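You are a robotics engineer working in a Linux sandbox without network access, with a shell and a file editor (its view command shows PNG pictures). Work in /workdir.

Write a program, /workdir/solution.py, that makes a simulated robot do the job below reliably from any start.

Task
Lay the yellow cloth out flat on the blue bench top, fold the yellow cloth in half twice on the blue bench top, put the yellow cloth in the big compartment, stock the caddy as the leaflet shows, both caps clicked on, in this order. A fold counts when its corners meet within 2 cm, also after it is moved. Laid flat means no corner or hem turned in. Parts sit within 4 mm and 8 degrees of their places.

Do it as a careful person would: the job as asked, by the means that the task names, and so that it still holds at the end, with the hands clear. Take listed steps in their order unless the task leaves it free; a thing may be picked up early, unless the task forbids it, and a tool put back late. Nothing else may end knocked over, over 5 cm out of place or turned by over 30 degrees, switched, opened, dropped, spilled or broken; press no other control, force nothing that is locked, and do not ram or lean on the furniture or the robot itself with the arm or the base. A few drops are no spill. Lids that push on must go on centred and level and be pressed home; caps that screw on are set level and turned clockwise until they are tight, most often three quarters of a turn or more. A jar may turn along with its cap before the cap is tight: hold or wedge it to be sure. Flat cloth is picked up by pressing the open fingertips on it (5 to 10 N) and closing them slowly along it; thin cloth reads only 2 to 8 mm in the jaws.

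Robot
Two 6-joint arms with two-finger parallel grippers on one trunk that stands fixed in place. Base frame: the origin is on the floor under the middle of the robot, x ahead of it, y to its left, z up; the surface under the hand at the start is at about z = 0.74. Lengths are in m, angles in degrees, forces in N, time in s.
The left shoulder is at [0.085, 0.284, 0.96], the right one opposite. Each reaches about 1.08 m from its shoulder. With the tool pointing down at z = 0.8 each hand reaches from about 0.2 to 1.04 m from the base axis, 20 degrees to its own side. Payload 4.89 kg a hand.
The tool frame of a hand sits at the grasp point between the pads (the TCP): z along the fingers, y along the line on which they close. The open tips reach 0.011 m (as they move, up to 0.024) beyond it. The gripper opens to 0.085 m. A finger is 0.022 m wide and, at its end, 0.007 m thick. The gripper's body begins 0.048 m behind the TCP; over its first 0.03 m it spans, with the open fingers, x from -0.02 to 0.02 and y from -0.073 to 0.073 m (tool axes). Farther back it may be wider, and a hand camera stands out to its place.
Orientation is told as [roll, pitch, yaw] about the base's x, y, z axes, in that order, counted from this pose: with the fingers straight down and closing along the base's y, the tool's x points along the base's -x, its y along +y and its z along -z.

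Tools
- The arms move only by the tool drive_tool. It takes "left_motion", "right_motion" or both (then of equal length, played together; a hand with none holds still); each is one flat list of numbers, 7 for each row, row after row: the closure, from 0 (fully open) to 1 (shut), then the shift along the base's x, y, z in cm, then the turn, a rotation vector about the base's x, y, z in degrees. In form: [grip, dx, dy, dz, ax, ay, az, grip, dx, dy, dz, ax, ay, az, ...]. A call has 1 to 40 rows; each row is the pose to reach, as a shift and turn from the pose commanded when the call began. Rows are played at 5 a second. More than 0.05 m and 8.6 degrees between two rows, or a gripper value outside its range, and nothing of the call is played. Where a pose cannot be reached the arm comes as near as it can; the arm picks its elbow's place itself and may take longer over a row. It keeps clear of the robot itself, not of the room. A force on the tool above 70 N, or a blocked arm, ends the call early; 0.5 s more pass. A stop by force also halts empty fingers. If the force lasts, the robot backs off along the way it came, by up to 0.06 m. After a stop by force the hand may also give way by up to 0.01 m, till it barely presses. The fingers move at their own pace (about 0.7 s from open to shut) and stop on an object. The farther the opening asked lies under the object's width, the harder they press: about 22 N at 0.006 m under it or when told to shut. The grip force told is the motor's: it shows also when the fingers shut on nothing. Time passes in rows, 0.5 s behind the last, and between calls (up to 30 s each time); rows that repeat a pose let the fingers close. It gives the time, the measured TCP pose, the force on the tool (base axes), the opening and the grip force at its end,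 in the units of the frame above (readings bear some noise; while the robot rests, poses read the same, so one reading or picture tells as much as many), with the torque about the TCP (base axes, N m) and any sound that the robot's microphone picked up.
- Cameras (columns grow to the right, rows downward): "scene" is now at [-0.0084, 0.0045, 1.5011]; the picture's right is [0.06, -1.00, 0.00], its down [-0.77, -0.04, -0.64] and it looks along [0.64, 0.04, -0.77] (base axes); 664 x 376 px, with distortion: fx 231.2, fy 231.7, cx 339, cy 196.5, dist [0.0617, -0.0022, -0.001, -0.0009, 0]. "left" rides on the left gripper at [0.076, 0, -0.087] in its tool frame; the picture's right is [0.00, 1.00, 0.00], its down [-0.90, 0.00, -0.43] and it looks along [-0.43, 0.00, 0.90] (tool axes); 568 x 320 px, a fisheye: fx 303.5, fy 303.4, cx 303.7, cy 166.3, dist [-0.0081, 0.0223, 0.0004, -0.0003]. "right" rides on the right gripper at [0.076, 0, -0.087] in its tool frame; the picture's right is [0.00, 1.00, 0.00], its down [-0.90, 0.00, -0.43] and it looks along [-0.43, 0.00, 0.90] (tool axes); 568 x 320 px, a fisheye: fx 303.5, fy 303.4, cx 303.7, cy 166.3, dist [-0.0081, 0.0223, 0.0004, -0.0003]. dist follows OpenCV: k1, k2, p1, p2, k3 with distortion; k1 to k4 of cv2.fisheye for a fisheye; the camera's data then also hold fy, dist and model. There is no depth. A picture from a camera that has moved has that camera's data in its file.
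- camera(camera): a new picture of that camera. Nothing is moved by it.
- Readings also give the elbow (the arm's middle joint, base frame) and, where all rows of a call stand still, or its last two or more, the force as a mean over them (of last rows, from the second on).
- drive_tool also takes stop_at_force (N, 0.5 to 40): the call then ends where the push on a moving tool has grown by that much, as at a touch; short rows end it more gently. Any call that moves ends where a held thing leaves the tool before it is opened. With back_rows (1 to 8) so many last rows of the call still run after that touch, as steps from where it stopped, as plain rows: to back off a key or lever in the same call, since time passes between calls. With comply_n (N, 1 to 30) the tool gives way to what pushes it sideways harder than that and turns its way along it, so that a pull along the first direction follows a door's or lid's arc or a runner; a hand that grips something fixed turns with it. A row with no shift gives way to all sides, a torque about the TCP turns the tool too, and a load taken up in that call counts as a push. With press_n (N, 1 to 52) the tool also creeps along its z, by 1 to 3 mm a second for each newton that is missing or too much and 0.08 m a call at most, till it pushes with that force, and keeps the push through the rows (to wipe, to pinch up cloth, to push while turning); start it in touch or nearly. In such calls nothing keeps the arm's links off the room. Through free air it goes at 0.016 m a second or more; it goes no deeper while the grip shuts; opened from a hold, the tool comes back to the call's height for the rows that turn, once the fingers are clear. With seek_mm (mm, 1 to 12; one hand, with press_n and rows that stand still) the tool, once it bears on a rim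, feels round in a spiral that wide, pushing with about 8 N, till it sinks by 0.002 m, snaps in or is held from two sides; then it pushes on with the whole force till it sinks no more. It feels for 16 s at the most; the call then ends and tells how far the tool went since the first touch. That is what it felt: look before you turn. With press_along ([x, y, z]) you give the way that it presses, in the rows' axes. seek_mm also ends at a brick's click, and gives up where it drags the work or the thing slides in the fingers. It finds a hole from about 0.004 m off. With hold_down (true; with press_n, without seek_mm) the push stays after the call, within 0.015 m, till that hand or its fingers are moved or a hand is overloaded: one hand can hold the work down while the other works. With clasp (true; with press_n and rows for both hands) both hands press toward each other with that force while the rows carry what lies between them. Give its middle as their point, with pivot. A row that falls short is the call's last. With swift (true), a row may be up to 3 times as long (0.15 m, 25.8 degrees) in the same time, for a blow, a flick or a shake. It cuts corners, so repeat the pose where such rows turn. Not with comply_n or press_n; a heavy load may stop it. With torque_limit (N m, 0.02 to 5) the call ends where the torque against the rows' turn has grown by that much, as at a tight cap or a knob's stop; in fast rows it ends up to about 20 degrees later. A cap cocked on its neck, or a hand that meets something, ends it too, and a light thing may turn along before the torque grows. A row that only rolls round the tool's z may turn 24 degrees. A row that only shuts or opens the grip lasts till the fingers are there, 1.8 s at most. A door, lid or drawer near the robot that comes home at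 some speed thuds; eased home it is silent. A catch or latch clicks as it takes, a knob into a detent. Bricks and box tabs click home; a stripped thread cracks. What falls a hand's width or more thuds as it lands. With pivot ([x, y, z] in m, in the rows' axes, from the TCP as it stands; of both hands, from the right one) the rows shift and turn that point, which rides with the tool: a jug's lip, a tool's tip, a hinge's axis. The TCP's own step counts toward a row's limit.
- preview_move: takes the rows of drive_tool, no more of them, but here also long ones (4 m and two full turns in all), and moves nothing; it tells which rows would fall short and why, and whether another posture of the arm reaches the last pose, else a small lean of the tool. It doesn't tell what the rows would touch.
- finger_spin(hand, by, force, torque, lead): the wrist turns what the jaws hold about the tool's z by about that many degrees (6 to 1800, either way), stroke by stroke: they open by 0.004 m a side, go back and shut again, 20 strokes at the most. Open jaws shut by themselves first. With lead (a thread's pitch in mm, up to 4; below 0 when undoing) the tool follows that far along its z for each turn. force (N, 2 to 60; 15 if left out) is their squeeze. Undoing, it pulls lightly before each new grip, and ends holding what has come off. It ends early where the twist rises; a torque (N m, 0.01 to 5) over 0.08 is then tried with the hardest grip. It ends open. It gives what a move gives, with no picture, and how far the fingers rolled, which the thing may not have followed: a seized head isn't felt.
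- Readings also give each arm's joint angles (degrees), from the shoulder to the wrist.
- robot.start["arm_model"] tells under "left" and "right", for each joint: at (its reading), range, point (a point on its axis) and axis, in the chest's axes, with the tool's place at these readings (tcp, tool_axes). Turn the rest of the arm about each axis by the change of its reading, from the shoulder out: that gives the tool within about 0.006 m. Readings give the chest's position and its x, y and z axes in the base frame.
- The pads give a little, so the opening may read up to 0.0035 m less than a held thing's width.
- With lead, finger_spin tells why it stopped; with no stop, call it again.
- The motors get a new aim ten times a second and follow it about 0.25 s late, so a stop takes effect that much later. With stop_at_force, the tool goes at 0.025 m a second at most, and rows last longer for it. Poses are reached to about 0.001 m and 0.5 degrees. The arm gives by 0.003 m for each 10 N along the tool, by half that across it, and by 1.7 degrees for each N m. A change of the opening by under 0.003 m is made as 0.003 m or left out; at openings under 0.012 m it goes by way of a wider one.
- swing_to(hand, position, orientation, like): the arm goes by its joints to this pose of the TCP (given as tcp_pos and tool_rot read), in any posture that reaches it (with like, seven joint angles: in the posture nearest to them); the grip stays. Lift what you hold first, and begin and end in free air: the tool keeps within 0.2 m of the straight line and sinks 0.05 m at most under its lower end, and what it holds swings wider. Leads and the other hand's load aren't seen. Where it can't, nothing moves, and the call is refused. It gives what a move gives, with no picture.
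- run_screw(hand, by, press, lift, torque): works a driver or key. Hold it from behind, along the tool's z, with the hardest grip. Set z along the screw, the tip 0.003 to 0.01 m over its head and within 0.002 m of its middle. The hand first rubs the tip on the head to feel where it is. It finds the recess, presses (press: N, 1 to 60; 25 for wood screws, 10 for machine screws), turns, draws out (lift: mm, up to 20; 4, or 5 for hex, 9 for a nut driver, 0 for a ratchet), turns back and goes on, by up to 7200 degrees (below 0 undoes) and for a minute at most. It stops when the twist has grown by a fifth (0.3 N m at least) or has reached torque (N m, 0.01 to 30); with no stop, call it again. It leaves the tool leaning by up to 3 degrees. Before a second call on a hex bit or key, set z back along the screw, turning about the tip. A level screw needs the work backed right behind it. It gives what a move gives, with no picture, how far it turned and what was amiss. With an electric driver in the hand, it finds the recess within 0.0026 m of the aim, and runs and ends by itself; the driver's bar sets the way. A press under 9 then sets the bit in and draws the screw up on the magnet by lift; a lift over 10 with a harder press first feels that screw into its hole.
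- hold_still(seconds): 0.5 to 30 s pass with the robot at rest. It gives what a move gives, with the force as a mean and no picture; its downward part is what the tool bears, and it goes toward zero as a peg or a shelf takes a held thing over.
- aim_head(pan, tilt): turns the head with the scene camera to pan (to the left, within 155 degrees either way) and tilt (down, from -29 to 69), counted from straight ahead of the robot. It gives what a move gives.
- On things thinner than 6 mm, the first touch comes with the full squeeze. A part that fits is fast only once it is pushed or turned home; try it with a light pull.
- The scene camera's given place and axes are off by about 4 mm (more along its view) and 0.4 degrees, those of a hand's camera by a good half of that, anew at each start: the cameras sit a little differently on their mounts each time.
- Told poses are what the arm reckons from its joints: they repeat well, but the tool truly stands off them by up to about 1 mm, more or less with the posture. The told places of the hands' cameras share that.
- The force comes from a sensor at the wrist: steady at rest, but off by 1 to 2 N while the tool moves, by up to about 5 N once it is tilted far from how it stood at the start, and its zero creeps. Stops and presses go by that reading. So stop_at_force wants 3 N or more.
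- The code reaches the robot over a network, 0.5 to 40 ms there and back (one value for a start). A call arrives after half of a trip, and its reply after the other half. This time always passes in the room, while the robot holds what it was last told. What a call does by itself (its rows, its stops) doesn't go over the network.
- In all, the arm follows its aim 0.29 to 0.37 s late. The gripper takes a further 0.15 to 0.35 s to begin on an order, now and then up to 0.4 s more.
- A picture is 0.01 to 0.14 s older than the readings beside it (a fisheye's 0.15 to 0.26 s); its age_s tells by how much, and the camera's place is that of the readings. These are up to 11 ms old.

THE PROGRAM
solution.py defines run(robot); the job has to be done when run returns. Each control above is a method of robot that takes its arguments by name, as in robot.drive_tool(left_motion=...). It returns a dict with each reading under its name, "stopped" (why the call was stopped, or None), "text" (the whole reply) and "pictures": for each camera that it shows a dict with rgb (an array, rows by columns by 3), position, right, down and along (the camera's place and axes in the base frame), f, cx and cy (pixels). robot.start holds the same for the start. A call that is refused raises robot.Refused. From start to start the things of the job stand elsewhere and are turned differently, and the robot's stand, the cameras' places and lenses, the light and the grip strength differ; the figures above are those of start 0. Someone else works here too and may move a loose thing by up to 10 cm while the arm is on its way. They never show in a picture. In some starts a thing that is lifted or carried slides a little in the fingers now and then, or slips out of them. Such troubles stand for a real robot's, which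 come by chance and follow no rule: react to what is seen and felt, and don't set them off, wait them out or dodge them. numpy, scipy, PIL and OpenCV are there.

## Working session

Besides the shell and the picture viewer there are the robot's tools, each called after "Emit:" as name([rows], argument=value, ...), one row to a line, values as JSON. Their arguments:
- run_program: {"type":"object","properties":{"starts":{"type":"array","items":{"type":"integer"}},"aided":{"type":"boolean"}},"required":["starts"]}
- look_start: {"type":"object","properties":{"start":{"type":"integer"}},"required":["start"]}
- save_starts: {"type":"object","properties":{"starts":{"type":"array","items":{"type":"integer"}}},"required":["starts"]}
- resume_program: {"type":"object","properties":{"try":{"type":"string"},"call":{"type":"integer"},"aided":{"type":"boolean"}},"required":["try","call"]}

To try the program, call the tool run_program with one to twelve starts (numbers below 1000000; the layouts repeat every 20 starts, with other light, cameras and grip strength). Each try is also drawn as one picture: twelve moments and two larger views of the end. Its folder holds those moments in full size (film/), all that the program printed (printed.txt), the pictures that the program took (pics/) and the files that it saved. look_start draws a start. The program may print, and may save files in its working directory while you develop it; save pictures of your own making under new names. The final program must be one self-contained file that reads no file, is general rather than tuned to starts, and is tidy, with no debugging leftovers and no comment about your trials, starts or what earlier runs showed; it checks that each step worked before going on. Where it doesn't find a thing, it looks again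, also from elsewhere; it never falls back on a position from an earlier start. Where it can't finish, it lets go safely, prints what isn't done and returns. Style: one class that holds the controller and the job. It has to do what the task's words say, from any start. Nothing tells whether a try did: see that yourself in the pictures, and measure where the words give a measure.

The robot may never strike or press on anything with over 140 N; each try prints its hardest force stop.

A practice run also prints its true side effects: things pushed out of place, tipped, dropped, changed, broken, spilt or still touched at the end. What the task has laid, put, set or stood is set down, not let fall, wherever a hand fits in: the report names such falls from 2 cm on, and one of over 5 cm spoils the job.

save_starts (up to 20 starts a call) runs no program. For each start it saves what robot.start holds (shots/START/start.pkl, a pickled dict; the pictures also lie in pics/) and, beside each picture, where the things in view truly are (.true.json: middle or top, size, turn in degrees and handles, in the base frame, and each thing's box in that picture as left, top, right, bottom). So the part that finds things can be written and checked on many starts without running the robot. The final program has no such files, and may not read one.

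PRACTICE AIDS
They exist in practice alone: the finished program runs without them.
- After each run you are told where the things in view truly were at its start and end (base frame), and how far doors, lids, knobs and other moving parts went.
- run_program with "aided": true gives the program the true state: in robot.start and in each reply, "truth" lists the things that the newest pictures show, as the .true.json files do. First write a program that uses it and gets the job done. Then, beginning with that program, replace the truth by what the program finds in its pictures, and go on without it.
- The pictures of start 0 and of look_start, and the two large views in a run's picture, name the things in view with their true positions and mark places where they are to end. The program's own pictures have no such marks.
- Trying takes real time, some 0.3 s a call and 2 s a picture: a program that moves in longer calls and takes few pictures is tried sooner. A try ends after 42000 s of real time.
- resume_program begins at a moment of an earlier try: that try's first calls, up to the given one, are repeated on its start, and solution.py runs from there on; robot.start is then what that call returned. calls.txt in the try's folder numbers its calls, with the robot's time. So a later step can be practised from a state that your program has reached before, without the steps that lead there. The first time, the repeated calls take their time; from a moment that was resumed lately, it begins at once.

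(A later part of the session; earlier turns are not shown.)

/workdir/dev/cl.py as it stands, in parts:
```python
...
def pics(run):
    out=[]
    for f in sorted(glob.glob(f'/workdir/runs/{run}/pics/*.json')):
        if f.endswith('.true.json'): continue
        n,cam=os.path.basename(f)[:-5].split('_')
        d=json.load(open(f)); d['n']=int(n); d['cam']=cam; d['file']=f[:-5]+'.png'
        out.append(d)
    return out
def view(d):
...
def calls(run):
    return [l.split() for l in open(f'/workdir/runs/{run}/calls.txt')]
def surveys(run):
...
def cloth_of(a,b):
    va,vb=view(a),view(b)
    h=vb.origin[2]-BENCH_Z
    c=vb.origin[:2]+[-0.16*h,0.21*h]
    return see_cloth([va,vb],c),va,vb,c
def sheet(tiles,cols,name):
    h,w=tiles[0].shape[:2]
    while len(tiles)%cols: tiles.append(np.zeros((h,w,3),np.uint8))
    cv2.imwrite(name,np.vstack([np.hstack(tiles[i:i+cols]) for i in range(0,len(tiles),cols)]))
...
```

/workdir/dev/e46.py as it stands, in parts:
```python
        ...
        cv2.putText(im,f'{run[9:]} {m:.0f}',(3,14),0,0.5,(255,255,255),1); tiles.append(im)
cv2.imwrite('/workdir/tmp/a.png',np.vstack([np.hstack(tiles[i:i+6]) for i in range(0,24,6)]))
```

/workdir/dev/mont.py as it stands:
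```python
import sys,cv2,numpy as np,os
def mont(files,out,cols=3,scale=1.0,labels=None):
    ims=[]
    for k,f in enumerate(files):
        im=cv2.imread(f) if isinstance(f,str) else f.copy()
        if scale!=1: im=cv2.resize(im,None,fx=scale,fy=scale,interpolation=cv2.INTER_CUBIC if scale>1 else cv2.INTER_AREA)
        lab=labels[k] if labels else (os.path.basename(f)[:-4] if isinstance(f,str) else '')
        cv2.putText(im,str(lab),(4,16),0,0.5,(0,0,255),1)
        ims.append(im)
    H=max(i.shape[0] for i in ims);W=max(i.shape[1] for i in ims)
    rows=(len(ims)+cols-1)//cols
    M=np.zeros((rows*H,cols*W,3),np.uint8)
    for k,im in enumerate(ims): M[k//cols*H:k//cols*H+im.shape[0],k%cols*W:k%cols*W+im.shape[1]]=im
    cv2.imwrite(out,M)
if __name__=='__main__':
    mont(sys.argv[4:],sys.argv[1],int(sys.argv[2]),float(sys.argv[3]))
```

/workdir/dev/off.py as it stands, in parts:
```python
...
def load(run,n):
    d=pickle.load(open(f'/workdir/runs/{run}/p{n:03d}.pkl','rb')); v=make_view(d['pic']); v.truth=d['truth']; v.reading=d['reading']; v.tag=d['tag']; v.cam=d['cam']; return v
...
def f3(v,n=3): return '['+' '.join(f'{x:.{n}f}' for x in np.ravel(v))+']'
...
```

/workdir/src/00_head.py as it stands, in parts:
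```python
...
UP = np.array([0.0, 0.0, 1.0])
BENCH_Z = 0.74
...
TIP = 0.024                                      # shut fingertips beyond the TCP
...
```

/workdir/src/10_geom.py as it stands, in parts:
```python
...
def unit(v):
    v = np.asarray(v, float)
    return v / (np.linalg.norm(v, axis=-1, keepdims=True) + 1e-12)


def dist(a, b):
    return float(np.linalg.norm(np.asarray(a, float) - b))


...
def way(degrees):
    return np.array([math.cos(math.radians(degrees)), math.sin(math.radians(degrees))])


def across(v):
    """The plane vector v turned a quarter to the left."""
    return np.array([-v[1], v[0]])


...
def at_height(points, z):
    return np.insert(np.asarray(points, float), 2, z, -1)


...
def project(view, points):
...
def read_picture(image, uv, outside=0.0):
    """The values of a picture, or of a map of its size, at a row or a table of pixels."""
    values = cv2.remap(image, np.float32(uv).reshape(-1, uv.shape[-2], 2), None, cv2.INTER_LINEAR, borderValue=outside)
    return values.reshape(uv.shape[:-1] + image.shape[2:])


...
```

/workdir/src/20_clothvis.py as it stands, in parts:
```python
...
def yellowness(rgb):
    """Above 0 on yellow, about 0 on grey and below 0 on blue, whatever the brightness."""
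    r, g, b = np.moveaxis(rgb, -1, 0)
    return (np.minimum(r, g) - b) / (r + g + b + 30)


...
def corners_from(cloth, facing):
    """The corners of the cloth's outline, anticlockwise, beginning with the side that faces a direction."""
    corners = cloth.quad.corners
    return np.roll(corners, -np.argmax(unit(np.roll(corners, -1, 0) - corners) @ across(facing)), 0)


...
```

```bash
cd /workdir/dev && cat cl2.py; cat e47.py; cat e45.py; cat ../runs/089_start229/calls.txt | sed -n 100,190p | cut -c1-150
```

```text
from cl import *
tiles=[]
for run in sys.argv[1:]:
    S=surveys(run); row=[]
    for k,(a,b) in list(enumerate(S))[-4:]:
        cl,va,vb,c=cloth_of(a,b)
        q=cl.quad
        print(f'{run[-3:]} #{k} call {b["call"]} t {b["t"]:.0f} sp {cl.spread:.3f}', '' if q is None else f'sides {np.round(q.sides*1e3)} blunt {np.round(q.blunt*1e3,1)} wavy {q.wavy*1e3:.1f}')
        half=0.18 if cl.spread>0.4 else 0.11
        g=make_grid(cl.centre,half,half/180)
        im=bgr(from_above(vb,g))[::-1,::-1].copy()
        cv2.putText(im,f'{run[-3:]} #{k} {cl.spread:.2f}',(3,14),0,0.5,(255,255,255),1)
        tiles.append(im)
sheet(tiles,4,'/workdir/tmp/cl.png')
from cl import *
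import pickle
FIN={212:14,213:18,214:14,215:28,216:9,217:14,218:14,219:10,220:48,221:16,222:10,223:12}
out=[]
for run,m,st in pickle.load(open('/workdir/tmp/folds.pkl','rb')):
    S=[]
    for V,C in st:
        views=[]
        for d in V:
            v=SimpleNamespace(**d); v.rgb=np.float32(v.rgb); v.valid=np.float32(v.valid); views.append(v)
        h=views[1].origin[2]-BENCH_Z
        S.append((see_cloth(views,views[1].origin[:2]+[-0.16*h,0.21*h]),views,C))
    out.append((run[9:],m,S))
for run in sorted(os.path.basename(d) for d in glob.glob('/workdir/runs/082_*')):
    S=[cloth_of(a,b) for a,b in surveys(run)]
    k=next(k for k in range(1,len(S)) if .45<S[k][0].spread<.55 and S[k-1][0].spread>.9)
    out.append((run[9:],FIN[int(run[9:])],[(s[0],[s[1],s[2]],None) for s in S[k-1:k+2]]))
def mark(cl,views,sig,inset):
    K=corners_from(cl,way(90)); g=make_grid(K[2],0.09,0.001)
    inside=ndimage.distance_transform_edt(read_map(cl.grid,cl.mask,g.xy)>.5)*g.step
    d=np.linalg.norm(g.xy-K[2],axis=-1); r=[]
    for v in views:
        b=np.log(from_above(v,g,BENCH_Z+.005)[...,:2].mean(-1)+1).astype(np.float32)
        hp=np.abs(cv2.GaussianBlur(b,(0,0),sig)-cv2.GaussianBlur(b,(0,0),2.5*sig))
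        r.append(hp[(inside>inset)&(d<.06)].max())
    return r
for name,m,S in sorted(out,key=lambda o:-o[1]):
    (f,_,_),(h,_,HC),(q,V,_)=S
    if h.quad is None or q.quad is None: print(name,m,'noquad'); continue
    K=corners_from(h,way(90)); o=[np.argmin(np.linalg.norm(h.quad.corners-x,axis=1)) for x in K]
    pair=''
    if HC is not None:
        i=np.argsort(HC[:,1]); pair='R %2.0f L %2.0f'%(1e3*dist(HC[i[0]],HC[i[1]]),1e3*dist(HC[i[2]],HC[i[3]]))
    print(name,'%2.0f'%m,'H',is_halved(h)*1,'blunt NL NR',np.round(h.quad.blunt[o][1:3]*1e3),'sides',np.round(h.quad.sides[o]*1e3),pair,'| Q',is_quartered(q)*1,'b %.0f'%(1e3*q.quad.blunt.max()),'mark',np.round(np.array(mark(q,V,1.5,.016))*100,1))
print('tidy false:',[(n,round(m)) for n,m,S in out if S[2][0].quad and not is_tidy(S[2][0])])
print('halved false:',[(n,round(m)) for n,m,S in out if not is_halved(S[1][0])])
print('left curl:',[(n,round(m)) for n,m,S in out if S[0][0].quad and S[0][0].quad.blunt[S[0][0].quad.corners[:,1]>S[0][0].centre[1]].max()>.0078])
exec(open('/workdir/dev/off.py').read())
import re
from scipy.spatial.transform import Rotation as R
rows=[]
for run in sorted(os.path.basename(d) for k in ('048','051','062','064','065') for d in glob.glob(f'/workdir/runs/{k}_*')):
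    L=open(f'/workdir/runs/{run}/log.txt').read().split('\n'); last=None; seq=[]
    for l in L:
        m=re.match(r'#(\d+) camera',l)
        if m: last=int(m[1])
        if '> survey_cloth ->' in l: seq.append(('s',last,l))
        for n in ('fold_once','fold_again','stow'):
            if f'> {n} ->' in l: seq.append((n,last,l))
    for i in range(len(seq)-4):
        if [s[0] for s in seq[i:i+5]]==['s','fold_once','s','fold_again','s']:
            try: T=[np.array(pickle.load(open(f'/workdir/runs/{run}/p{seq[i+k][1]:03d}.pkl','rb'))['truth']['yellow cloth']['own_corners']) for k in (0,2,4)]
            except Exception as e: print(run,'missing'); continue
            F,H,Q=T; c=F.mean(0); d=(F-c)[:,:2]
            order=[int(np.argmax(d@v)) for v in ([1,1],[-1,1],[-1,-1],[1,-1])]
            F,H,Q=F[order],H[order],Q[order]
            if np.linalg.norm(Q[:,None]-Q,axis=-1).max()>.1: continue
            b=re.search(r'blunt ([\d.]+)',seq[i][2])
            diag=[dist(F[0,:2],F[2,:2]),dist(F[1,:2],F[3,:2])]
            rel=(Q-Q[3])[:,:2]; o=way(100); rel=np.c_[-rel@o,rel@across(o)]
            print(run[1:3],run[9:].rjust(3),'ids',''.join(map(str,order)),'b',b and b[1].rjust(4),'diag',f3(np.array(diag)*1e3,0),'z',f3((F[:,2]-.74)*1e3,0).ljust(13),'| out(right,near) FL NL NR',*[f3(r*1e3,0).ljust(9) for r in rel[:3]],'z',f3((Q[:,2]-.74)*1e3,0).ljust(13),'max %.0f'%(1e3*np.linalg.norm(Q[:,None]-Q,axis=-1).max()))
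100 211.4 s drive_tool
101 212.8 s drive_tool
102 213.6 s drive_tool
103 213.6 s preview_move
104 215.5 s drive_tool
105 222.9 s drive_tool
106 224.4 s drive_tool
107 226.1 s drive_tool
108 228.1 s drive_tool
109 230.4 s drive_tool
110 231.8 s drive_tool
111 235.9 s drive_tool
112 235.9 s camera
113 238.4 s drive_tool
114 238.4 s camera
115 242.6 s drive_tool
116 243.7 s drive_tool
117 244.9 s drive_tool
118 245.0 s camera
119 245.0 s camera
120 251.3 s drive_tool
121 252.5 s drive_tool
122 255.8 s drive_tool
123 255.8 s preview_move
124 257.8 s drive_tool
125 264.3 s drive_tool
126 265.7 s drive_tool
127 267.6 s drive_tool
128 271.4 s drive_tool
129 271.5 s camera
130 273.9 s drive_tool
131 274.0 s camera
132 280.1 s drive_tool
133 285.4 s drive_tool
134 294.0 s drive_tool
135 295.1 s drive_tool
136 297.5 s drive_tool
137 299.6 s drive_tool
138 303.0 s drive_tool
139 304.1 s drive_tool
140 305.3 s drive_tool
141 318.2 s drive_tool
142 320.0 s drive_tool
143 325.9 s drive_tool
144 325.9 s camera
145 326.0 s camera
146 327.6 s drive_tool
147 328.9 s drive_tool
148 330.9 s drive_tool
149 337.2 s drive_tool
150 337.2 s camera
151 339.1 s drive_tool
152 339.1 s camera
153 345.8 s drive_tool
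154 345.9 s preview_move
155 347.7 s drive_tool
156 350.4 s drive_tool
157 356.6 s drive_tool
158 356.6 s camera
159 365.3 s drive_tool
160 368.6 s drive_tool
161 370.4 s drive_tool
162 372.9 s drive_tool
163 377.7 s drive_tool
164 386.4 s drive_tool
165 395.0 s drive_tool
166 397.7 s drive_tool
167 399.8 s drive_tool
168 401.5 s drive_tool
169 406.5 s drive_tool
170 406.6 s camera
171 408.4 s drive_tool
172 408.5 s camera
173 414.1 s drive_tool
174 418.9 s drive_tool
175 419.0 s camera
176 421.0 s drive_tool
177 421.0 s camera
178 424.1 s drive_tool
179 424.2 s camera
180 426.7 s drive_tool
181 426.8 s camera
182 429.3 s drive_tool
183 429.3 s camera
184 431.9 s drive_tool
185 431.9 s camera
186 438.1 s drive_tool
187 438.1 s camera
188 442.9 s drive_tool
189 442.9 s camera
190 445.1 s drive_tool
```

```bash
cd /workdir/dev && cat ../tmp/e43_082.txt; cat common.py; cat tail.py; cat x48.py; cat ../build.sh
```

```text
082_start212 8
   #2 0.916 FL NL NR FR [1.4 5.5 6.1 1.5] sides L N R F [249. 299. 297. 284.] wavy 9.4 needs 99
   #3 1.001 FL NL NR FR [3.5 4.8 1.6 1. ] sides L N R F [290. 300. 295. 291.] wavy 1.3 needs 1
   #4 1.010 FL NL NR FR [1.1 4.4 2.1 1.3] sides L N R F [292. 296. 298. 296.] wavy 1.5 needs 0
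   #5 halved
   #6 quartered
082_start213 9
   #4 0.969 FL NL NR FR [ 5.3 11.2 15.   3.3] sides L N R F [306. 295. 271. 293.] wavy 12.6 needs 99
   #5 1.001 FL NL NR FR [1.4 3.2 6.1 1.3] sides L N R F [295. 292. 293. 297.] wavy 3.7 needs 0
   #6 halved
   #7 quartered
082_start214 6
   #2 1.009 FL NL NR FR [3.5 3.3 1.4 3.4] sides L N R F [298. 298. 293. 292.] wavy 2.3 needs 0
   #3 halved
   #4 quartered
082_start215 16
   #5 0.902 FL NL NR FR [16.5  9.6  4.5  4. ] sides L N R F [257. 280. 288. 299.] wavy 8.3 needs 99
   #6 0.960 FL NL NR FR [11.3  0.8  1.8  0.9] sides L N R F [289. 294. 277. 294.] wavy 5.3 needs 99
   #7 0.980 FL NL NR FR [ 4.9  2.3 12.4  2.6] sides L N R F [292. 295. 283. 298.] wavy 7.0 needs 7
   #8 0.980 FL NL NR FR [ 4.3  4.7 20.5  1.5] sides L N R F [296. 295. 285. 291.] wavy 4.1 needs 11
   #9 0.928 FL NL NR FR [ 1.2 18.4  4.  16.3] sides L N R F [256. 291. 297. 295.] wavy 7.4 needs 99
   #10 0.912 FL NL NR FR [19.1  3.2 13.   2.9] sides L N R F [280. 290. 287. 271.] wavy 8.6 needs 99
   #11 0.971 FL NL NR FR [ 0.9 18.7  3.2 14.6] sides L N R F [298. 294. 283. 289.] wavy 11.1 needs 99
   #12 1.003 FL NL NR FR [1.4 8.1 4.4 9.2] sides L N R F [296. 292. 297. 296.] wavy 4.5 needs 5
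   #13 halved
   #14 quartered
082_start216 8
   #1 0.906 FL NL NR FR [2.2 7.3 8.9 4.2] sides L N R F [263. 291. 299. 268.] wavy 20.9 needs 99
   #2 0.995 FL NL NR FR [ 5.3 10.2  3.7  0.3] sides L N R F [291. 298. 295. 292.] wavy 8.2 needs 6
   #3 0.998 FL NL NR FR [1.  3.8 4.  3.7] sides L N R F [286. 297. 298. 294.] wavy 5.7 needs 3
   #4 1.019 FL NL NR FR [1.6 4.2 4.1 1. ] sides L N R F [299. 293. 298. 298.] wavy 1.5 needs 0
   #5 halved
   #6 quartered
082_start217 14
   #10 0.993 FL NL NR FR [1.5 3.3 0.6 5.4] sides L N R F [290. 293. 294. 295.] wavy 3.1 needs 0
   #11 halved
   #12 quartered
   #13 quartered
082_start218 8
   #3 0.920 FL NL NR FR [1.5 3.6 3.8 9.3] sides L N R F [290. 258. 290. 294.] wavy 4.3 needs 99
   #4 0.971 FL NL NR FR [4.2 1.3 1.7 0.4] sides L N R F [290. 291. 288. 287.] wavy 5.2 needs 8
   #5 halved
   #6 quartered
082_start219 7
   #2 0.989 FL NL NR FR [0.7 2.5 3.  0.5] sides L N R F [293. 299. 291. 286.] wavy 2.4 needs 4
   #3 1.003 FL NL NR FR [1.7 2.8 3.5 1.3] sides L N R F [294. 294. 295. 294.] wavy 1.9 needs 0
   #4 halved
   #5 quartered
   #6 quartered
082_start220 10
   #5 0.946 FL NL NR FR [17.1  1.3  3.3  0.8] sides L N R F [276. 298. 285. 286.] wavy 6.7 needs 99
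   #6 1.003 FL NL NR FR [2.  4.7 3.9 1.2] sides L N R F [297. 294. 294. 292.] wavy 2.1 needs 0
   #8 quartered
082_start221 10
   #4 0.974 FL NL NR FR [1.9 2.  5.5 1.8] sides L N R F [288. 294. 292. 286.] wavy 2.4 needs 6
   #5 0.970 FL NL NR FR [1.6 4.8 2.6 4.3] sides L N R F [283. 290. 295. 290.] wavy 4.3 needs 8
   #6 0.979 FL NL NR FR [3.2 0.4 2.  0.9] sides L N R F [289. 291. 290. 293.] wavy 3.3 needs 5
   #7 halved
   #8 quartered
   #9 quartered
082_start222 7
   #2 0.922 FL NL NR FR [9.  1.5 1.6 4.3] sides L N R F [278. 273. 285. 294.] wavy 6.6 needs 99
   #3 1.000 FL NL NR FR [1.1 2.7 2.9 3.3] sides L N R F [293. 289. 297. 297.] wavy 2.6 needs 0
   #4 halved
   #5 quartered
   #6 quartered
082_start223 8
   #3 0.929 FL NL NR FR [12.6  0.5  5.1  3.3] sides L N R F [279. 294. 274. 285.] wavy 8.0 needs 99
   #4 0.979 FL NL NR FR [2.8 4.1 4.3 0.3] sides L N R F [292. 290. 290. 291.] wavy 3.1 needs 5
   #5 halved
   #6 quartered
   #7 quartered
TN={'tube cap':'swab tube cap'}
def st(p,n):
    t=p.truth.get(TN.get(n,n))
    return f"{n}: {f3(np.array(t['centre'])*1000,0)} z{t['foot_top_z']} tilt {t['tilt']}" if t else n+' ?'
def spy(name, fmt=lambda r: ''):
    f=globals()[name]
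    def g(*a,**k):
        t0=time.process_time(); r=f(*a,**k); log('   ..',name,fmt(r),'%.1fs'%(time.process_time()-t0)); return r
    globals()[name]=g
def spym(j,name,fmt=str):
    f=getattr(j,name)
    def g(*a,**k):
        r=f(*a,**k); log('  >',name,*[x for x in a if isinstance(x,str)],'->',fmt(r)); return r
    setattr(j,name,g)
def spread(p):
    if 'yellow cloth' not in p.truth: return ''
    C=corners(p); D=np.linalg.norm(C[:,None]-C[None],axis=-1); return f3(D[np.triu_indices(4,1)]*1000,0)+' z'+f3((C[:,2]-.74)*1000,0)+' open %.2f'%p.truth['yellow cloth']['lies_open']
def near(p,q):
    if 'yellow cloth' not in p.truth: return f3(q*1000,0)
    d=np.linalg.norm(corners(p)[:,:2]-q,axis=1); return 'c%d+%.0f'%(d.argmin(),d.min()*1000)
def watch(j,p):
    def sv(c):
        if c is None: return None
        q=c.quad
        return '%.2f '%c.spread+('' if q is None else f3(q.sides*1000,0)+' wavy %.1f blunt %.1f '%(q.wavy*1000,q.blunt.max()*1000))+'| '+spread(p)
    spym(j,'survey_cloth',sv)
    spym(j,'choose_hold',lambda r:r and ' '.join(near(p,g[0])+'(%.0f)'%yaw_of(r[1][h]) for h,g in r[0].items())+(' whole' if r[3] else '')+(' far' if r[2][0]>0 else ' near'))
    spym(j,'pinch',lambda r:f'{r} {j.gap("left")*1000:.1f} {j.gap("right")*1000:.1f}')
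    spym(j,'pull_taut',lambda r:'%.3f'%dist(j.tip_of('left'),j.tip_of('right')))
    spym(j,'lay_down',lambda r:f'{r} {j.gap("left")*1000:.1f} {j.gap("right")*1000:.1f}')
    spym(j,'choose_zone',lambda r:f3(j.zone)+' edge %.3f'%j.bench_edge)
    for n in ('shake_out','fold_once','fold_again','stow','lower_in','in_place','click_on','put_back','find_parts','carry_over','calibrate','find_caddy'): spym(j,n)
    for n in ('pick_up','take_aim'): spym(j,n,lambda r:None if r is None else f3(r*1000,1))
    spy('fit_caddy',lambda r:f3(r[0],4)+f3(r[1]*1000,1)+'%.2f'%r[2]); spy('has_moved',str)
def restore(j,run):
    L=open(f'/workdir/runs/{run}/log.txt').read().split('\n'); import re
    fits=[[np.array(x.split(),float) for x in re.findall(r'\[([^\]]*)\]',l)] for l in L if '.. fit_caddy' in l]
    j.caddy=fits[1][0]; j.trim={'left':fits[1][1]/1000,'right':fits[2][1]/1000}
    j.zone=np.array([l for l in L if 'choose_zone ->' in l][0].split('[')[1].split(']')[0].split(),float); j.free[:]=True; j.bench_edge=float([l for l in L if 'choose_zone ->' in l][0].split()[-1])
def cs(p): return ''.join(f3((c-[0,0,.74])*1000,0) for c in corners(p))
def p_edge(run): return pickle.load(open(f'/workdir/runs/{run}/p034.pkl','rb'))['truth']['blue bench top']['top'][0]-0.392
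def tips(j): return ' tips '+''.join(f3(j.tip_of(h)*1000-[0,0,740],0) for h in HANDS)
def mx(p): return ' max %.0f'%(1000*np.linalg.norm(corners(p)[:,None]-corners(p),axis=-1).max())
def watch2(j,p,pics=True):
    G=lambda:f'{j.gap("left")*1e3:.1f} {j.gap("right")*1e3:.1f} '
    spym(j,'feel_edge',lambda r:'RES edge %.1f'%(1000*(j.bench_edge-p.truth['blue bench top']['top'][0]+.39)) if 'blue bench top' in p.truth else j.bench_edge)
    spym(j,'can_follow'); spy('drift_seen',lambda r:f3(r*1000,1)); sc=j.scoop; ol=j.open_and_leave; ca=j.carry
    def scoop(hem):
        log('RES hem',f3(hem*1000,0),'over',f3(np.sort(j.bench_edge-corners(p)[:,0])[2:]*1000,0)); r=sc(hem); log('RES scoop',r,G(),cs(p),tips(j))
        if pics: j.look('right')
        return r
    def leave(hands,o,on=(0,0)):
        if np.any(on) or j.tip_of('left')[1]>j.zone[1]+.3: log('RES held',G(),cs(p),mx(p),tips(j))
        if pics and np.any(on) and on[1]<-.01: j.look('left'); j.look('right')
        return ol(hands,o,on)
    def carry(*a,**k):
        if sys._getframe(1).f_code.co_name in('fold_again','stow'):
            log('RES lift',G(),cs(p),tips(j))
            if pics: j.look('left')
        return ca(*a,**k)
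    j.scoop=scoop; j.open_and_leave=leave; j.carry=carry


# ================= DEV ONLY =================
import os, time, sys, pickle, traceback
START = int(os.getcwd().split('start')[-1]) if 'start' in os.getcwd() else 0
LOG = open('log.txt', 'w', buffering=1) if 'runs' in os.getcwd() else sys.stdout
def log(*a): print(*a, file=LOG)
def f3(v, n=3): return '[' + ' '.join(f'{x:.{n}f}' for x in np.ravel(v)) + ']'
class Proxy:
    def __init__(s, r):
        s.r = r; s.start = r.start; s.Refused = r.Refused; s.n = 0; s.truth = {}; s.keep(r.start); s.t0 = time.time(); s.npic = 0; s.last = None; s.lc = ''; s.show = True
    def keep(s, rep):
        for t in rep.get('truth', []) or []: s.truth[t['name']] = t
    def cloth(s):
        t = s.truth.get('yellow cloth')
        if not t: return ''
        c = np.array(t['own_corners']); c[:, 2] -= 0.74
        return 'cloth ' + ''.join(f3(x * 1000, 0) for x in c) + f" open {t['lies_open']} top {1000*(t['top_z']-.74):.0f}"
    def __getattr__(s, name):
        def call(**kw):
            rep = getattr(s.r, name)(**kw); s.n += 1; s.keep(rep)
            who = sys._getframe(1); names = []
            while who:
                if who.f_code.co_name not in ('drive', 'follow', 'move', 'run', '<module>', 'look', '<listcomp>', '<genexpr>', 'exp', 'g', 'travel', 'carry') and 'solution' in who.f_code.co_filename: names.append(who.f_code.co_name)
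                who = who.f_back
            tag = '<'.join(names[:2])
            if name == 'camera':
                s.npic += 1
                pickle.dump(dict(pic=rep['pictures'][kw['camera']], cam=kw['camera'], truth=dict(s.truth), tag=tag, reading=getattr(s,'last',None)), open(f'p{s.n:03d}.pkl', 'wb'))
                log(f'#{s.n} camera {kw["camera"]} {tag}')
            elif 't' in rep:
                s.last = {k: v for k, v in rep.items() if k not in ('pictures', 'truth', 'text')}
                hs = [h for h in HANDS if h + '_motion' in kw or kw.get('hand') == h] or list(HANDS)
                extra = [f'{k}: {str(v)[:110]}' for k, v in rep.items() if k not in s.start and k not in ('truth', 'pictures') and 'joints allow' not in k and 'mean force' not in k]
                log(f'#{s.n} t{rep["t"]} {tag}', *[f'{h[0].upper()}{f3(rep[h+"_tcp_pos"],4)}{f3(rep[h+"_tool_rot"],0)} F{f3(rep[h+"_wrist_force"],1)} T{f3(rep[h+"_ft_torque"],2)} g{1000*rep[h+"_finger_gap"]:.1f}/{rep[h+"_grasp_force"]:.0f}' for h in hs],
                    ('STOP ' + rep['stopped'][:90]) if rep['stopped'] else '', *extra)
                c = s.cloth()
                if c != getattr(s, 'lc', '') and getattr(s,'show',True): log('      ', c)
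                s.lc = c
            return rep
        return call
def run(robot):
    p = Proxy(robot); job = CaddyJob(p)
    try: exp(job, p)
    except Exception: log(traceback.format_exc()); print(traceback.format_exc()[-90:])
    log('wall', round(time.time() - p.t0))
RUN = int(os.path.basename(os.getcwd())[:3]) if 'runs' in os.getcwd() else 0
def corners(p): return np.array(p.truth['yellow cloth']['own_corners'])
def pinch2(j, G, opening, press=7, slow=0, h=0.83):
    j.travel({k:(xyz(at,BENCH_Z+TIP+0.015),yawed(y),closure(opening)) for k,(at,y) in G.items()},h)
    j.follow({k:(xyz(at,BENCH_Z+TIP+0.003-0.011*(opening/0.085)**2.5),) for k,(at,y) in G.items()},step=0.005)
    seq=[opening,opening]+(list(np.arange(opening-slow,0.0135,-slow)) if slow else [])+[0,0]
    j.drive({k:[(closure(o),j.pos[k],j.rot[k]) for o in seq] for k in G},press_n=press)
def setup(j,p):
    p.show=False; j.obstacles=lambda: np.array([[.6,.1,.77]])
    j.zone=np.array([j.pos['right'][0]+.15,j.pos['right'][1]+.03]); j.free[:]=True
    j.grip={'left':1.0,'right':1.0}
    return way(yaw_of(j.rot['left'])-90)
def note(j,p,t,cam='right'):
    j.look(cam); log('RES',t,cs(p),mx(p),'top %.0f'%(1e3*(p.truth['yellow cloth']['top_z']-.74)),'F',f3(j.force('right'),1))
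def survey(j,p,t):
    c=j.survey_cloth(); log('RES survey',t,f3(c.quad.sides*1e3,0) if c.quad else None,cs(p),mx(p)); return c

def smooth(j,p,end,outward,L=.07,G=.066,tilt=2,N=5,level=True):
    pin=end-L*outward
    rots=j.pinch_turns({'right':(pin+L/2*outward,outward,.06)})
    if not rots: log('RES no turn'); return
    rot=rots['right']; dip=.011*abs(rot.apply([1,0,0])[2])
    def row(gap,up=0,t=tilt):
        lean=leaned(yawed(0),outward,t)
        return xyz(pin,BENCH_Z+4*CLOTH_THICK+dip+up)+lean.apply(xyz(outward*gap/2,0)+tip_reach(gap)*rot.apply(UP)),lean*rot,closure(gap)
    j.travel({'right':row(.0145,.04)},.85)
    j.follow({'right':row(.0145,.003)},step=.008)
    gaps=np.linspace(.0145,G,1+math.floor((G-.0145)/.0033))
    rows=[row(.0145,.003)]*4+[row(g,.003) for g in gaps]+[row(G,.003)]+([row(G,.003,-1)]*3 if level else [])
    j.drive({'right':[(g,pos,r) for pos,r,g in rows]},press_n=N,press_along=[0,0,-1])
    note(j,p,'stroked')
    j.follow({'right':(j.pos['right']+.05*UP,)},step=.015)
    note(j,p,f'smoothed d {heading(outward):.0f} tilt {tilt} N {N}')
def halved(j,p):
    p.show=True; j.obstacles=lambda: np.array([[.6,.3,.77]]); j.free[:]=True; j.zone=np.array([.5,-.3])
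    j.look('right'); C=corners(p)[:,:2]
    j.cloth_at=(C.mean(0)+[.07,0],.3); j.zone=C.mean(0)+[.15,0]
    c=j.survey_cloth()
    j.bench_edge=p.truth['blue bench top']['top'][0]-.40
    log('RES edge',j.bench_edge,cs(p))
    watch2(j,p,pics=False)
    return c
def stroke(j,p,c,**k):
    far_left,near_left,near_right,far_right=corners_from(c,way(90))
    right,near=unit(near_right-near_left),unit(near_right-far_right)
    smooth(j,p,near_right,unit(right+.8*near),**k)
def two(p):
    C=corners(p); C=C[np.argsort(-C[:,1])[:2]] if not hasattr(p,'idx') else C[p.idx]
    return ''.join(f3(((c-[EDGE,Y0,.74])*[-1,1,1])*1000,0) for c in C)
def prep(j,p):
    global EDGE,Y0,HEM
    p.show=False; j.obstacles=lambda: np.array([[.6,.3,.77]]); j.free[:]=True
    j.look('right'); C=corners(p); p.idx=np.sort(np.argsort(-C[:,1])[:2])
    j.cloth_at=(C[:,:2].mean(0)+[.07,0],.3); j.zone=C[:,:2].mean(0)+[.15,0]
    cloth=j.survey_cloth()
    EDGE=j.bench_edge=p.truth['blue bench top']['top'][0]-.40
    far_left, near_left, near_right, far_right = corners_from(cloth, way(90))
    outward = unit(far_left + CLOTH / 2 * unit(near_left - far_left) - near_right); near = across(outward)
    HEM = crossing(reach_of(cloth, far_left + .105 * near, outward, 0.008), near, np.array([j.bench_edge - SCOOP_TRACK, 0]), way(90)); Y0=HEM[1]
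    log('RES start',f3(HEM),two(p),cs(p))
    j.travel({"left": (xyz(far_left + [0.06, 0.2], 1.0), yawed(heading(outward)+90))}, 1.0)
    return cloth
def st(aside,up,out,opening=.082,head=STRIP_HEADING,twist=12): return {'right':lower_tip_at(xyz(HEM+[-out,aside],BENCH_Z+up),scooping(way(head),52,twist),opening)}
def trial(j,p,name,path,leave=True):
    j.travel(st(*path[0]),.83)
    j.follow(st(*path[1]),step=.015,stop_at_force=8)
    for q in path[2:]:
        j.follow(st(*q),step=.005,stop_at_force=8); log('RES',name,q,two(p),f3(j.force('right'),1))
    j.look('right')
    if leave:
        j.follow(st(-.028,-.02,.002),st(-.026,-.046,0),st(.014,-.046,0),st(.014,.04,0),step=.012); log('RES',name,'left',two(p))
def fold_with(j,p,path,full=True):
    global HEM_SCOOP
    cloth=prep(j,p); HEM_SCOOP=path; hem_scoop.__defaults__=((0.082,),path)
    def scoop(hem):
        S=hem_scoop(hem); j.travel(S[0],.9); j.follow(S[1],step=.012,stop_at_force=8)
        for q,s in zip(path[2:],S[2:]):
            j.follow(s,step=.005,stop_at_force=8); log('RES',q,two(p),f3(j.force('right'),1))
        j.follow(*hem_scoop(hem, (0.07, 0.058, 0.046, 0.035, 0.025, 0.015, 0.015, 0, 0), HEM_SCOOP[-1:]), step=0.02)
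        log('RES shut %.1f'%(1e3*j.gap('right')),two(p),'tip',f3((j.tip_of('right')-[EDGE,Y0,.74])*[-1e3,1e3,1e3],0)); j.look('right')
        if not full: raise SystemExit
        return j.gap("right") > 1.6 * CLOTH_THICK
    j.scoop=scoop; ol=j.open_and_leave
    def leave(*a):
        log('RES held %.1f %.1f'%(1e3*j.gap('left'),1e3*j.gap('right')),cs(p),tips(j)); ol(*a)
    j.open_and_leave=leave
    j.fold_again(cloth); survey(j,p,'folded')
def exp(j,p): fold_with(j,p,HEM_SCOOP)
#!/bin/sh
cd /workdir
cat src/*.py > solution.py
[ -n "$1" ] && cat dev/tail.py dev/common.py "$1" >> solution.py
python3 -m py_compile solution.py && echo built $(wc -l < solution.py) lines; date
```

```bash
cd /workdir/dev && cat > e50.py <<'E'
from cl import *
run=sys.argv[1]; lo,hi=int(sys.argv[2]),int(sys.argv[3])
P=[p for p in pics(run) if p['n']>0]; cams=[c for c in calls(run) if c[-1]=='camera']
tiles=[]
for p,c in zip(P,cams):
    if lo<=int(c[0])<=hi:
        im=cv2.imread(p['file']); im=cv2.resize(im,(568,320)); cv2.putText(im,f"{c[0]} {p['cam']}",(3,18),0,0.6,(255,255,255),2); tiles.append(im)
sheet(tiles,3,'/workdir/tmp/a.png')
E
python e50.py 089_start229 110 160
```

```text
(no output)
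```

View /workdir/tmp/a.png

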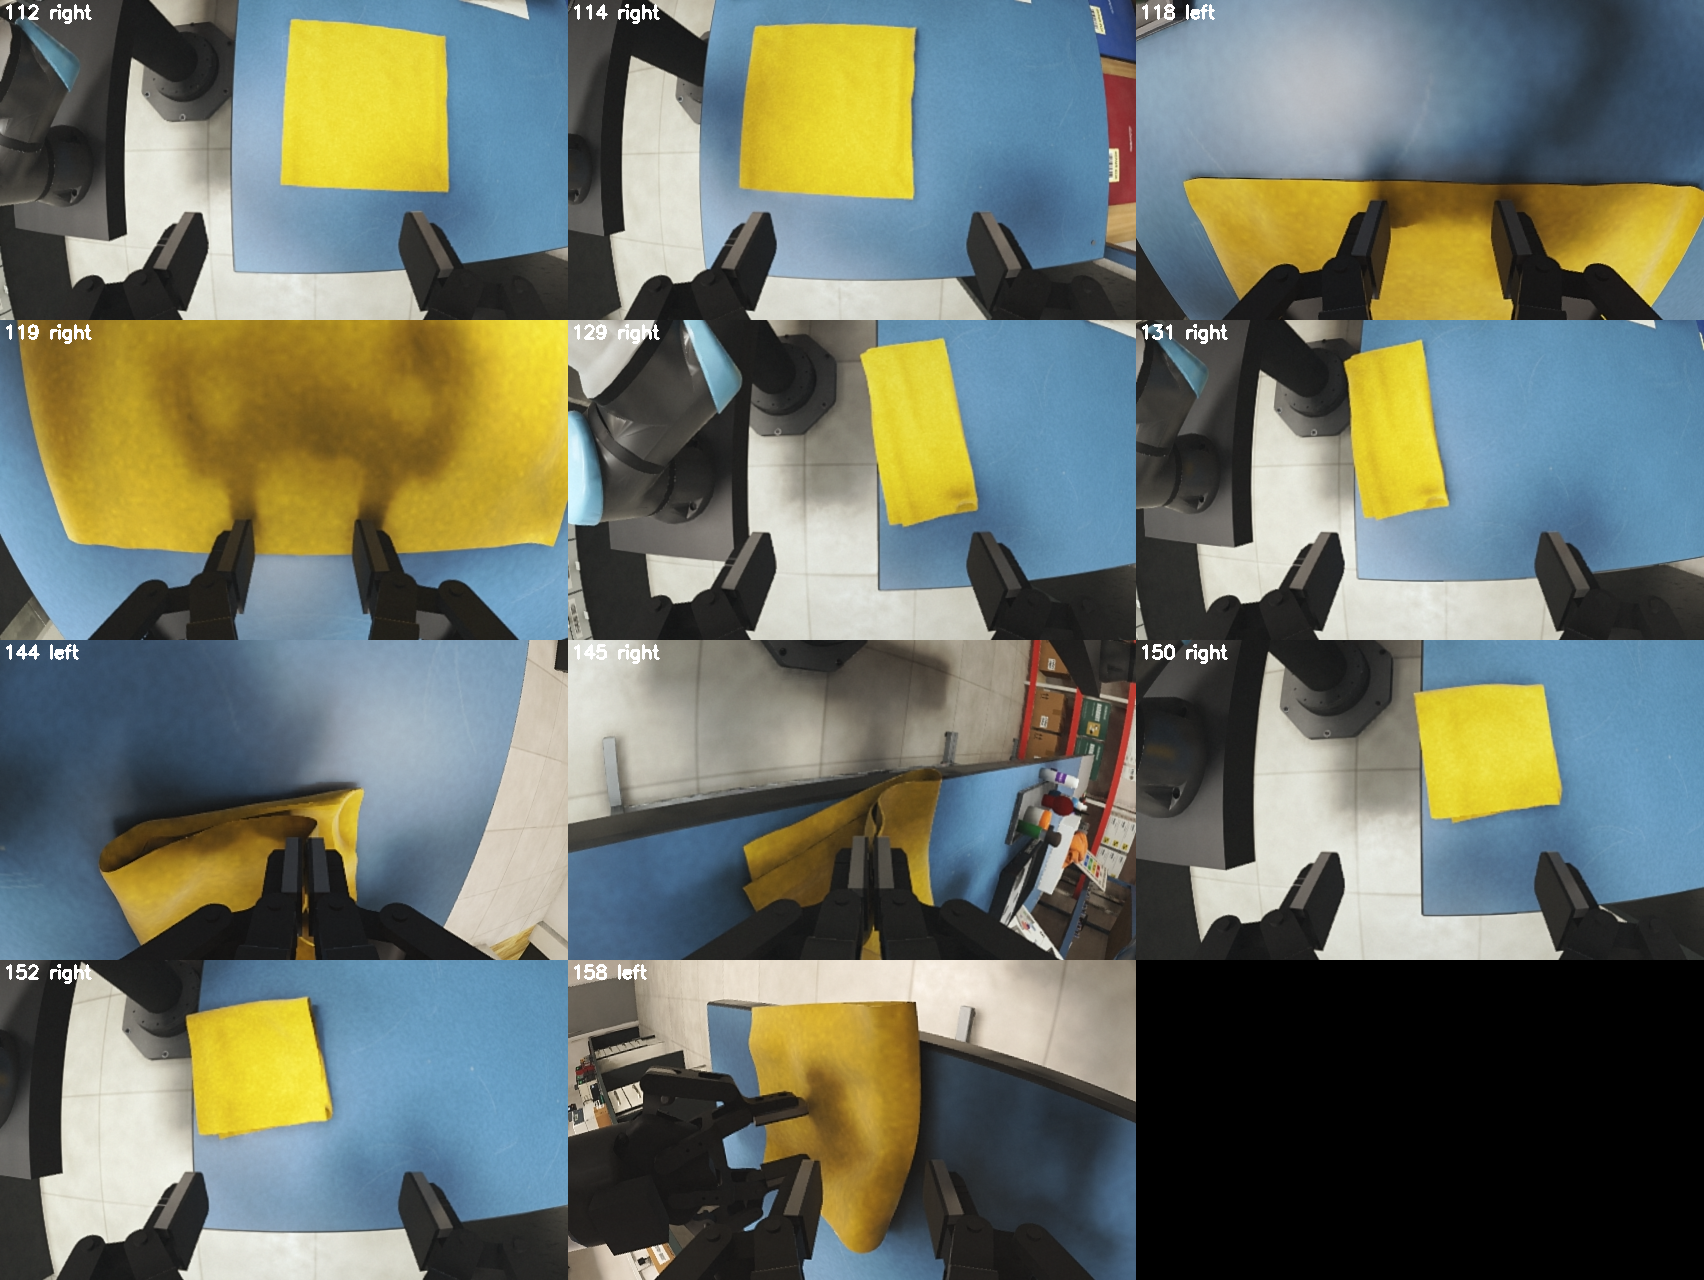

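```bash
cd /workdir/dev && cat > e51.py <<'E'
from cl import *
import re
def pinch_views(run):
    P=[p for p in pics(run) if p['n']>0]; cams=[c for c in calls(run) if c[-1]=='camera']
    for p,c in zip(P,cams): p['call']=int(c[0])
    out=[]
    for a,b in zip(P,P[1:]):
        if a['cam']=='left' and b['cam']=='right' and b['call']==a['call']+1 and abs(a['position'][2]-b['position'][2])<.02 and a['position'][2]<.87 and a['along'][2]<-.7 and b['along'][2]<-.7: out.append((a,b))
    return out
if __name__=='__main__':
  for run in sorted(os.path.basename(d) for k in sys.argv[1:] for d in glob.glob(f'/workdir/runs/{k}*')):
    S=surveys(run)
    for a,b in pinch_views(run):
        s=[x for x in S if x[1]['call']<a['call']][-1]; n=[x for x in S if x[1]['call']>a['call']]
        cl=cloth_of(*s)[0]
        if cl.quad is None or cl.spread<.9: continue
        K=corners_from(cl,way(90)); txt=''
        for d,pair in ((a,K[:2]),(b,K[[3,2]])):
            v=view(d); tip=(v.pos-TIP*v.rot.apply(UP))[:2]; ax=unit(pair[0]-pair[1]); inw=unit(cl.centre-pair.mean(0)); ends=[]
            for sg in (1,-1):
                e=[]
                for ins in (0.0,0.01,.02):
                    tr=tip+ins*inw+np.arange(.1,.18,.0005)[:,None]*sg*ax
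                    uv=project(v,at_height(tr,BENCH_Z+.001)); y=yellowness(read_picture(v.rgb,uv))>.1
                    inpic=(uv[:,0]>0)&(uv[:,0]<567)
                    k=np.flatnonzero(y).max() if y.any() else 0
                    e.append(100+.5*k if k+1<len(y) and inpic[k+1] else np.nan)
                ends.append(e[1])
            txt+=f' | {d["cam"]} far {ends[0]:.0f} near {ends[1]:.0f} survey far {1e3*(pair[0]-tip)@ax:.0f} near {-1e3*(pair[1]-tip)@ax:.0f}'
        h=cloth_of(*n[0])[0]
        print(run,a['call'],txt,np.round(h.quad.sides*1e3) if h and h.quad else None)
E
python e51.py 089 082
```

```text
082_start212 119  | left far 154 near 145 survey far 149 near 143 | right far nan near 143 survey far 152 near 145 [302. 149. 298. 147.]
082_start213 137  | left far 146 near 144 survey far 144 near 151 | right far 142 near 144 survey far 143 near 150 [298. 145. 298. 150.]
082_start214 81  | left far 148 near 143 survey far 152 near 146 | right far nan near 144 survey far 150 near 143 [304. 147. 296. 148.]
082_start215 278  | left far 146 near 146 survey far 147 near 149 | right far nan near 148 survey far 147 near 150 [298. 148. 295. 148.]
082_start216 130  | left far 142 near 150 survey far 146 near 153 | right far 157 near 146 survey far 146 near 152 [303. 149. 296. 149.]
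082_start217 237  | left far 140 near 152 survey far 141 near 149 | right far 146 near 152 survey far 145 near 149 [297. 147. 295. 149.]
082_start218 118  | left far 151 near 149 survey far 143 near 148 | right far 138 near 144 survey far 141 near 147 [302. 147. 293. 148.]
082_start219 102  | left far 148 near 144 survey far 147 near 147 | right far 150 near 143 survey far 147 near 148 [300. 150. 295. 148.]
082_start220 158  | left far 162 near 151 survey far 149 near 148 | right far 152 near 144 survey far 149 near 145 [306. 151. 295. 142.]
082_start221 152  | left far 157 near 148 survey far 146 near 143 | right far 146 near 140 survey far 147 near 143 [297. 148. 294. 145.]
082_start222 98  | left far 147 near 142 survey far 150 near 142 | right far nan near 140 survey far 153 near 144 [296. 150. 295. 144.]
082_start223 119  | left far 159 near 154 survey far 145 near 147 | right far 144 near 144 survey far 144 near 146 [299. 148. 290. 139.]
089_start224 122  | left far 164 near 152 survey far 150 near 149 | right far nan near 156 survey far 149 near 147 [304. 148. 299. 148.]
089_start225 353  | left far 152 near 144 survey far 142 near 147 | right far 148 near 140 survey far 142 near 147 [295. 148. 292. 140.]
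089_start226 125  | left far 145 near 140 survey far 147 near 144 | right far 148 near 139 survey far 147 near 145 [295. 147. 293. 145.]
089_start226 337  | left far 153 near 140 survey far 147 near 142 | right far 146 near 136 survey far 147 near 142 [307. 142. 293. 150.]
089_start227 363  | left far 153 near 157 survey far 149 near 148 | right far 144 near 140 survey far 143 near 144 [299. 145. 297. 149.]
089_start228 458  | left far 144 near 148 survey far 151 near 142 | right far nan near 144 survey far 150 near 140 [311. 147. 302. 149.]
089_start229 118  | left far nan near 146 survey far 145 near 141 | right far 152 near 137 survey far 149 near 142 [299. 146. 293. 143.]
089_start230 139  | left far 146 near 146 survey far 149 near 144 | right far 148 near 138 survey far 150 near 142 [301. 145. 293. 148.]
089_start231 237  | left far 152 near 143 survey far 143 near 147 | right far 144 near 144 survey far 142 near 147 [300. 149. 294. 146.]
089_start232 120  | left far 162 near 159 survey far 151 near 145 | right far nan near 155 survey far 151 near 146 [303. 148. 296. 148.]
089_start233 119  | left far 152 near 145 survey far 146 near 148 | right far 148 near 153 survey far 146 near 148 [302. 150. 298. 146.]
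089_start234 81  | left far 151 near 154 survey far 151 near 146 | right far nan near 146 survey far 149 near 143 [301. 147. 296. 148.]
089_start235 193  | left far 152 near 160 survey far 147 near 144 | right far 150 near 136 survey far 150 near 140 [295. 144. 296. 147.]
```

```bash
cd /workdir/dev && cat > e52.py <<'E'
exec(open('/workdir/dev/off.py').read())
import re
A=[]
for run in sorted(os.path.basename(d) for k in ('048','051','062','064','065') for d in glob.glob(f'/workdir/runs/{k}_*')):
    L=open(f'/workdir/runs/{run}/log.txt').read().split('\n'); last=None; seq=[]
    for l in L:
        m=re.match(r'#(\d+) camera',l)
        if m: last=int(m[1])
        if '> survey_cloth ->' in l: seq.append(('s',last,l))
        for n in ('fold_once','fold_again','stow'):
            if f'> {n} ->' in l: seq.append((n,last,l))
    for i in range(len(seq)-2):
        if [s[0] for s in seq[i:i+3]]==['s','fold_once','s']:
            try: T=[np.array(pickle.load(open(f'/workdir/runs/{run}/p{seq[i+k][1]:03d}.pkl','rb'))['truth']['yellow cloth']['own_corners']) for k in (0,2)]
            except Exception as e: continue
            F,H=T; c=F.mean(0); d=(F-c)[:,:2]
            order=[int(np.argmax(d@v)) for v in ([1,1],[-1,1],[-1,-1],[1,-1])]
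            F,H=F[order],H[order]
            if dist(H[2],H[3])>.1: continue
            o=way(100); fr=lambda v:np.array([v[:2]@across(o),-v[:2]@o])*1e3
            r,l=fr(H[2]-H[3]),fr(H[1]-H[0]); A.append(np.r_[r,l])
            print(run[1:3],run[9:].rjust(3),'top-bottom (longer,right) R',f3(r,0).ljust(9),'L',f3(l,0).ljust(9),'sides',f3(np.linalg.norm(F-np.roll(F,-1,0),axis=1)*1e3,0))
A=np.array(A); print(np.median(A,0),A.std(0), np.median(A[-24:],0),A[-24:].std(0))
E
python e52.py
```

```text
48 100 top-bottom (longer,right) R [0 13]    L [8 11]    sides [296 297 297 288]
48 101 top-bottom (longer,right) R [6 6]     L [1 5]     sides [295 293 296 294]
48 102 top-bottom (longer,right) R [-1 -4]   L [-0 -1]   sides [297 291 293 289]
48 103 top-bottom (longer,right) R [1 -3]    L [-0 -2]   sides [293 291 292 295]
48  92 top-bottom (longer,right) R [31 10]   L [-0 9]    sides [284 291 289 292]
48  93 top-bottom (longer,right) R [-0 5]    L [4 5]     sides [293 296 298 292]
48  95 top-bottom (longer,right) R [0 -3]    L [-2 -3]   sides [294 296 295 290]
48  96 top-bottom (longer,right) R [-2 2]    L [4 4]     sides [291 293 291 291]
48  97 top-bottom (longer,right) R [-2 2]    L [2 6]     sides [291 291 290 293]
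48  98 top-bottom (longer,right) R [-3 5]    L [10 5]    sides [295 296 290 288]
48  99 top-bottom (longer,right) R [-2 8]    L [2 5]     sides [295 298 295 293]
51 104 top-bottom (longer,right) R [-2 6]    L [2 5]     sides [291 295 294 290]
51 105 top-bottom (longer,right) R [1 -5]    L [0 -5]    sides [296 295 289 291]
51 105 top-bottom (longer,right) R [-1 5]    L [5 4]     sides [295 297 295 290]
51 106 top-bottom (longer,right) R [-1 14]   L [5 11]    sides [293 293 289 281]
51 106 top-bottom (longer,right) R [-14 -7]  L [5 -2]    sides [291 289 271 294]
51 107 top-bottom (longer,right) R [0 0]     L [-0 -2]   sides [294 296 291 290]
51 107 top-bottom (longer,right) R [-0 4]    L [3 2]     sides [294 296 295 289]
51 108 top-bottom (longer,right) R [-12 -1]  L [8 -3]    sides [293 292 295 290]
51 108 top-bottom (longer,right) R [-1 -3]   L [10 -12]  sides [287 293 286 283]
51 109 top-bottom (longer,right) R [-2 7]    L [5 2]     sides [294 297 294 289]
51 110 top-bottom (longer,right) R [-1 8]    L [4 7]     sides [294 292 295 288]
51 110 top-bottom (longer,right) R [-3 2]    L [0 -3]    sides [295 298 291 289]
51 111 top-bottom (longer,right) R [-2 3]    L [1 4]     sides [289 290 294 290]
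51 112 top-bottom (longer,right) R [-0 4]    L [-1 5]    sides [294 294 296 292]
51 118 top-bottom (longer,right) R [-1 5]    L [5 5]     sides [295 295 295 297]
51 121 top-bottom (longer,right) R [-3 7]    L [8 19]    sides [292 288 295 296]
51 121 top-bottom (longer,right) R [-18 6]   L [10 6]    sides [294 294 293 295]
62 122 top-bottom (longer,right) R [-1 -3]   L [0 -3]    sides [293 291 295 294]
62 123 top-bottom (longer,right) R [-4 -11]  L [2 -1]    sides [290 285 291 292]
62 124 top-bottom (longer,right) R [-3 8]    L [6 7]     sides [296 298 296 291]
62 132 top-bottom (longer,right) R [-2 2]    L [0 8]     sides [289 290 294 296]
62 133 top-bottom (longer,right) R [-0 9]    L [4 6]     sides [291 296 284 291]
62 134 top-bottom (longer,right) R [-5 -3]   L [3 -1]    sides [295 291 292 292]
62 135 top-bottom (longer,right) R [1 -4]    L [10 -4]   sides [289 293 296 293]
62 136 top-bottom (longer,right) R [1 -3]    L [1 -5]    sides [294 294 287 290]
62 137 top-bottom (longer,right) R [-1 9]    L [3 6]     sides [294 299 296 292]
62 139 top-bottom (longer,right) R [1 -2]    L [-1 -1]   sides [294 296 297 296]
62 141 top-bottom (longer,right) R [0 -5]    L [3 -2]    sides [286 288 292 293]
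64 160 top-bottom (longer,right) R [-2 -5]   L [3 -2]    sides [295 294 295 294]
64 161 top-bottom (longer,right) R [-2 4]    L [-2 5]    sides [294 289 293 284]
64 165 top-bottom (longer,right) R [0 -10]   L [-2 -2]   sides [290 290 294 293]
64 166 top-bottom (longer,right) R [3 -2]    L [0 0]     sides [296 291 295 288]
64 167 top-bottom (longer,right) R [-2 2]    L [1 6]     sides [296 293 294 294]
64 168 top-bottom (longer,right) R [-3 -6]   L [1 -0]    sides [297 291 294 296]
64 169 top-bottom (longer,right) R [-3 1]    L [5 6]     sides [294 287 293 296]
64 170 top-bottom (longer,right) R [-2 3]    L [5 1]     sides [295 292 293 291]
64 171 top-bottom (longer,right) R [-5 6]    L [-9 13]   sides [289 287 289 286]
64 178 top-bottom (longer,right) R [11 -5]   L [-3 -2]   sides [292 293 294 293]
64 179 top-bottom (longer,right) R [4 4]     L [2 3]     sides [292 297 294 293]
65 181 top-bottom (longer,right) R [4 -9]    L [-2 -3]   sides [292 291 289 287]
65 182 top-bottom (longer,right) R [-0 -2]   L [8 -1]    sides [293 296 295 292]
65 183 top-bottom (longer,right) R [-2 8]    L [2 4]     sides [297 297 291 290]
65 184 top-bottom (longer,right) R [-1 7]    L [1 3]     sides [294 298 293 291]
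65 184 top-bottom (longer,right) R [-3 -4]   L [-1 3]    sides [295 290 294 296]
65 187 top-bottom (longer,right) R [-2 4]    L [-5 8]    sides [292 290 295 292]
65 188 top-bottom (longer,right) R [1 2]     L [5 6]     sides [296 293 295 297]
65 189 top-bottom (longer,right) R [-15 13]  L [5 13]    sides [292 290 291 291]
65 191 top-bottom (longer,right) R [0 -4]    L [2 3]     sides [294 292 291 294]
65 192 top-bottom (longer,right) R [-2 1]    L [0 7]     sides [285 288 296 297]
65 194 top-bottom (longer,right) R [0 2]     L [9 7]     sides [292 286 293 294]
65 195 top-bottom (longer,right) R [-2 -7]   L [16 -2]   sides [293 288 290 296]
65 197 top-bottom (longer,right) R [-2 2]    L [2 4]     sides [295 295 293 291]
[-1.10137462  2.31691186  2.02669682  3.76558283] [5.92968205 5.83033566 4.12585833 5.24527829] [-1.62231915  1.56403572  1.36064476  3.12807144] [4.33591691 5.60909773 4.96421318 4.39763872]
```

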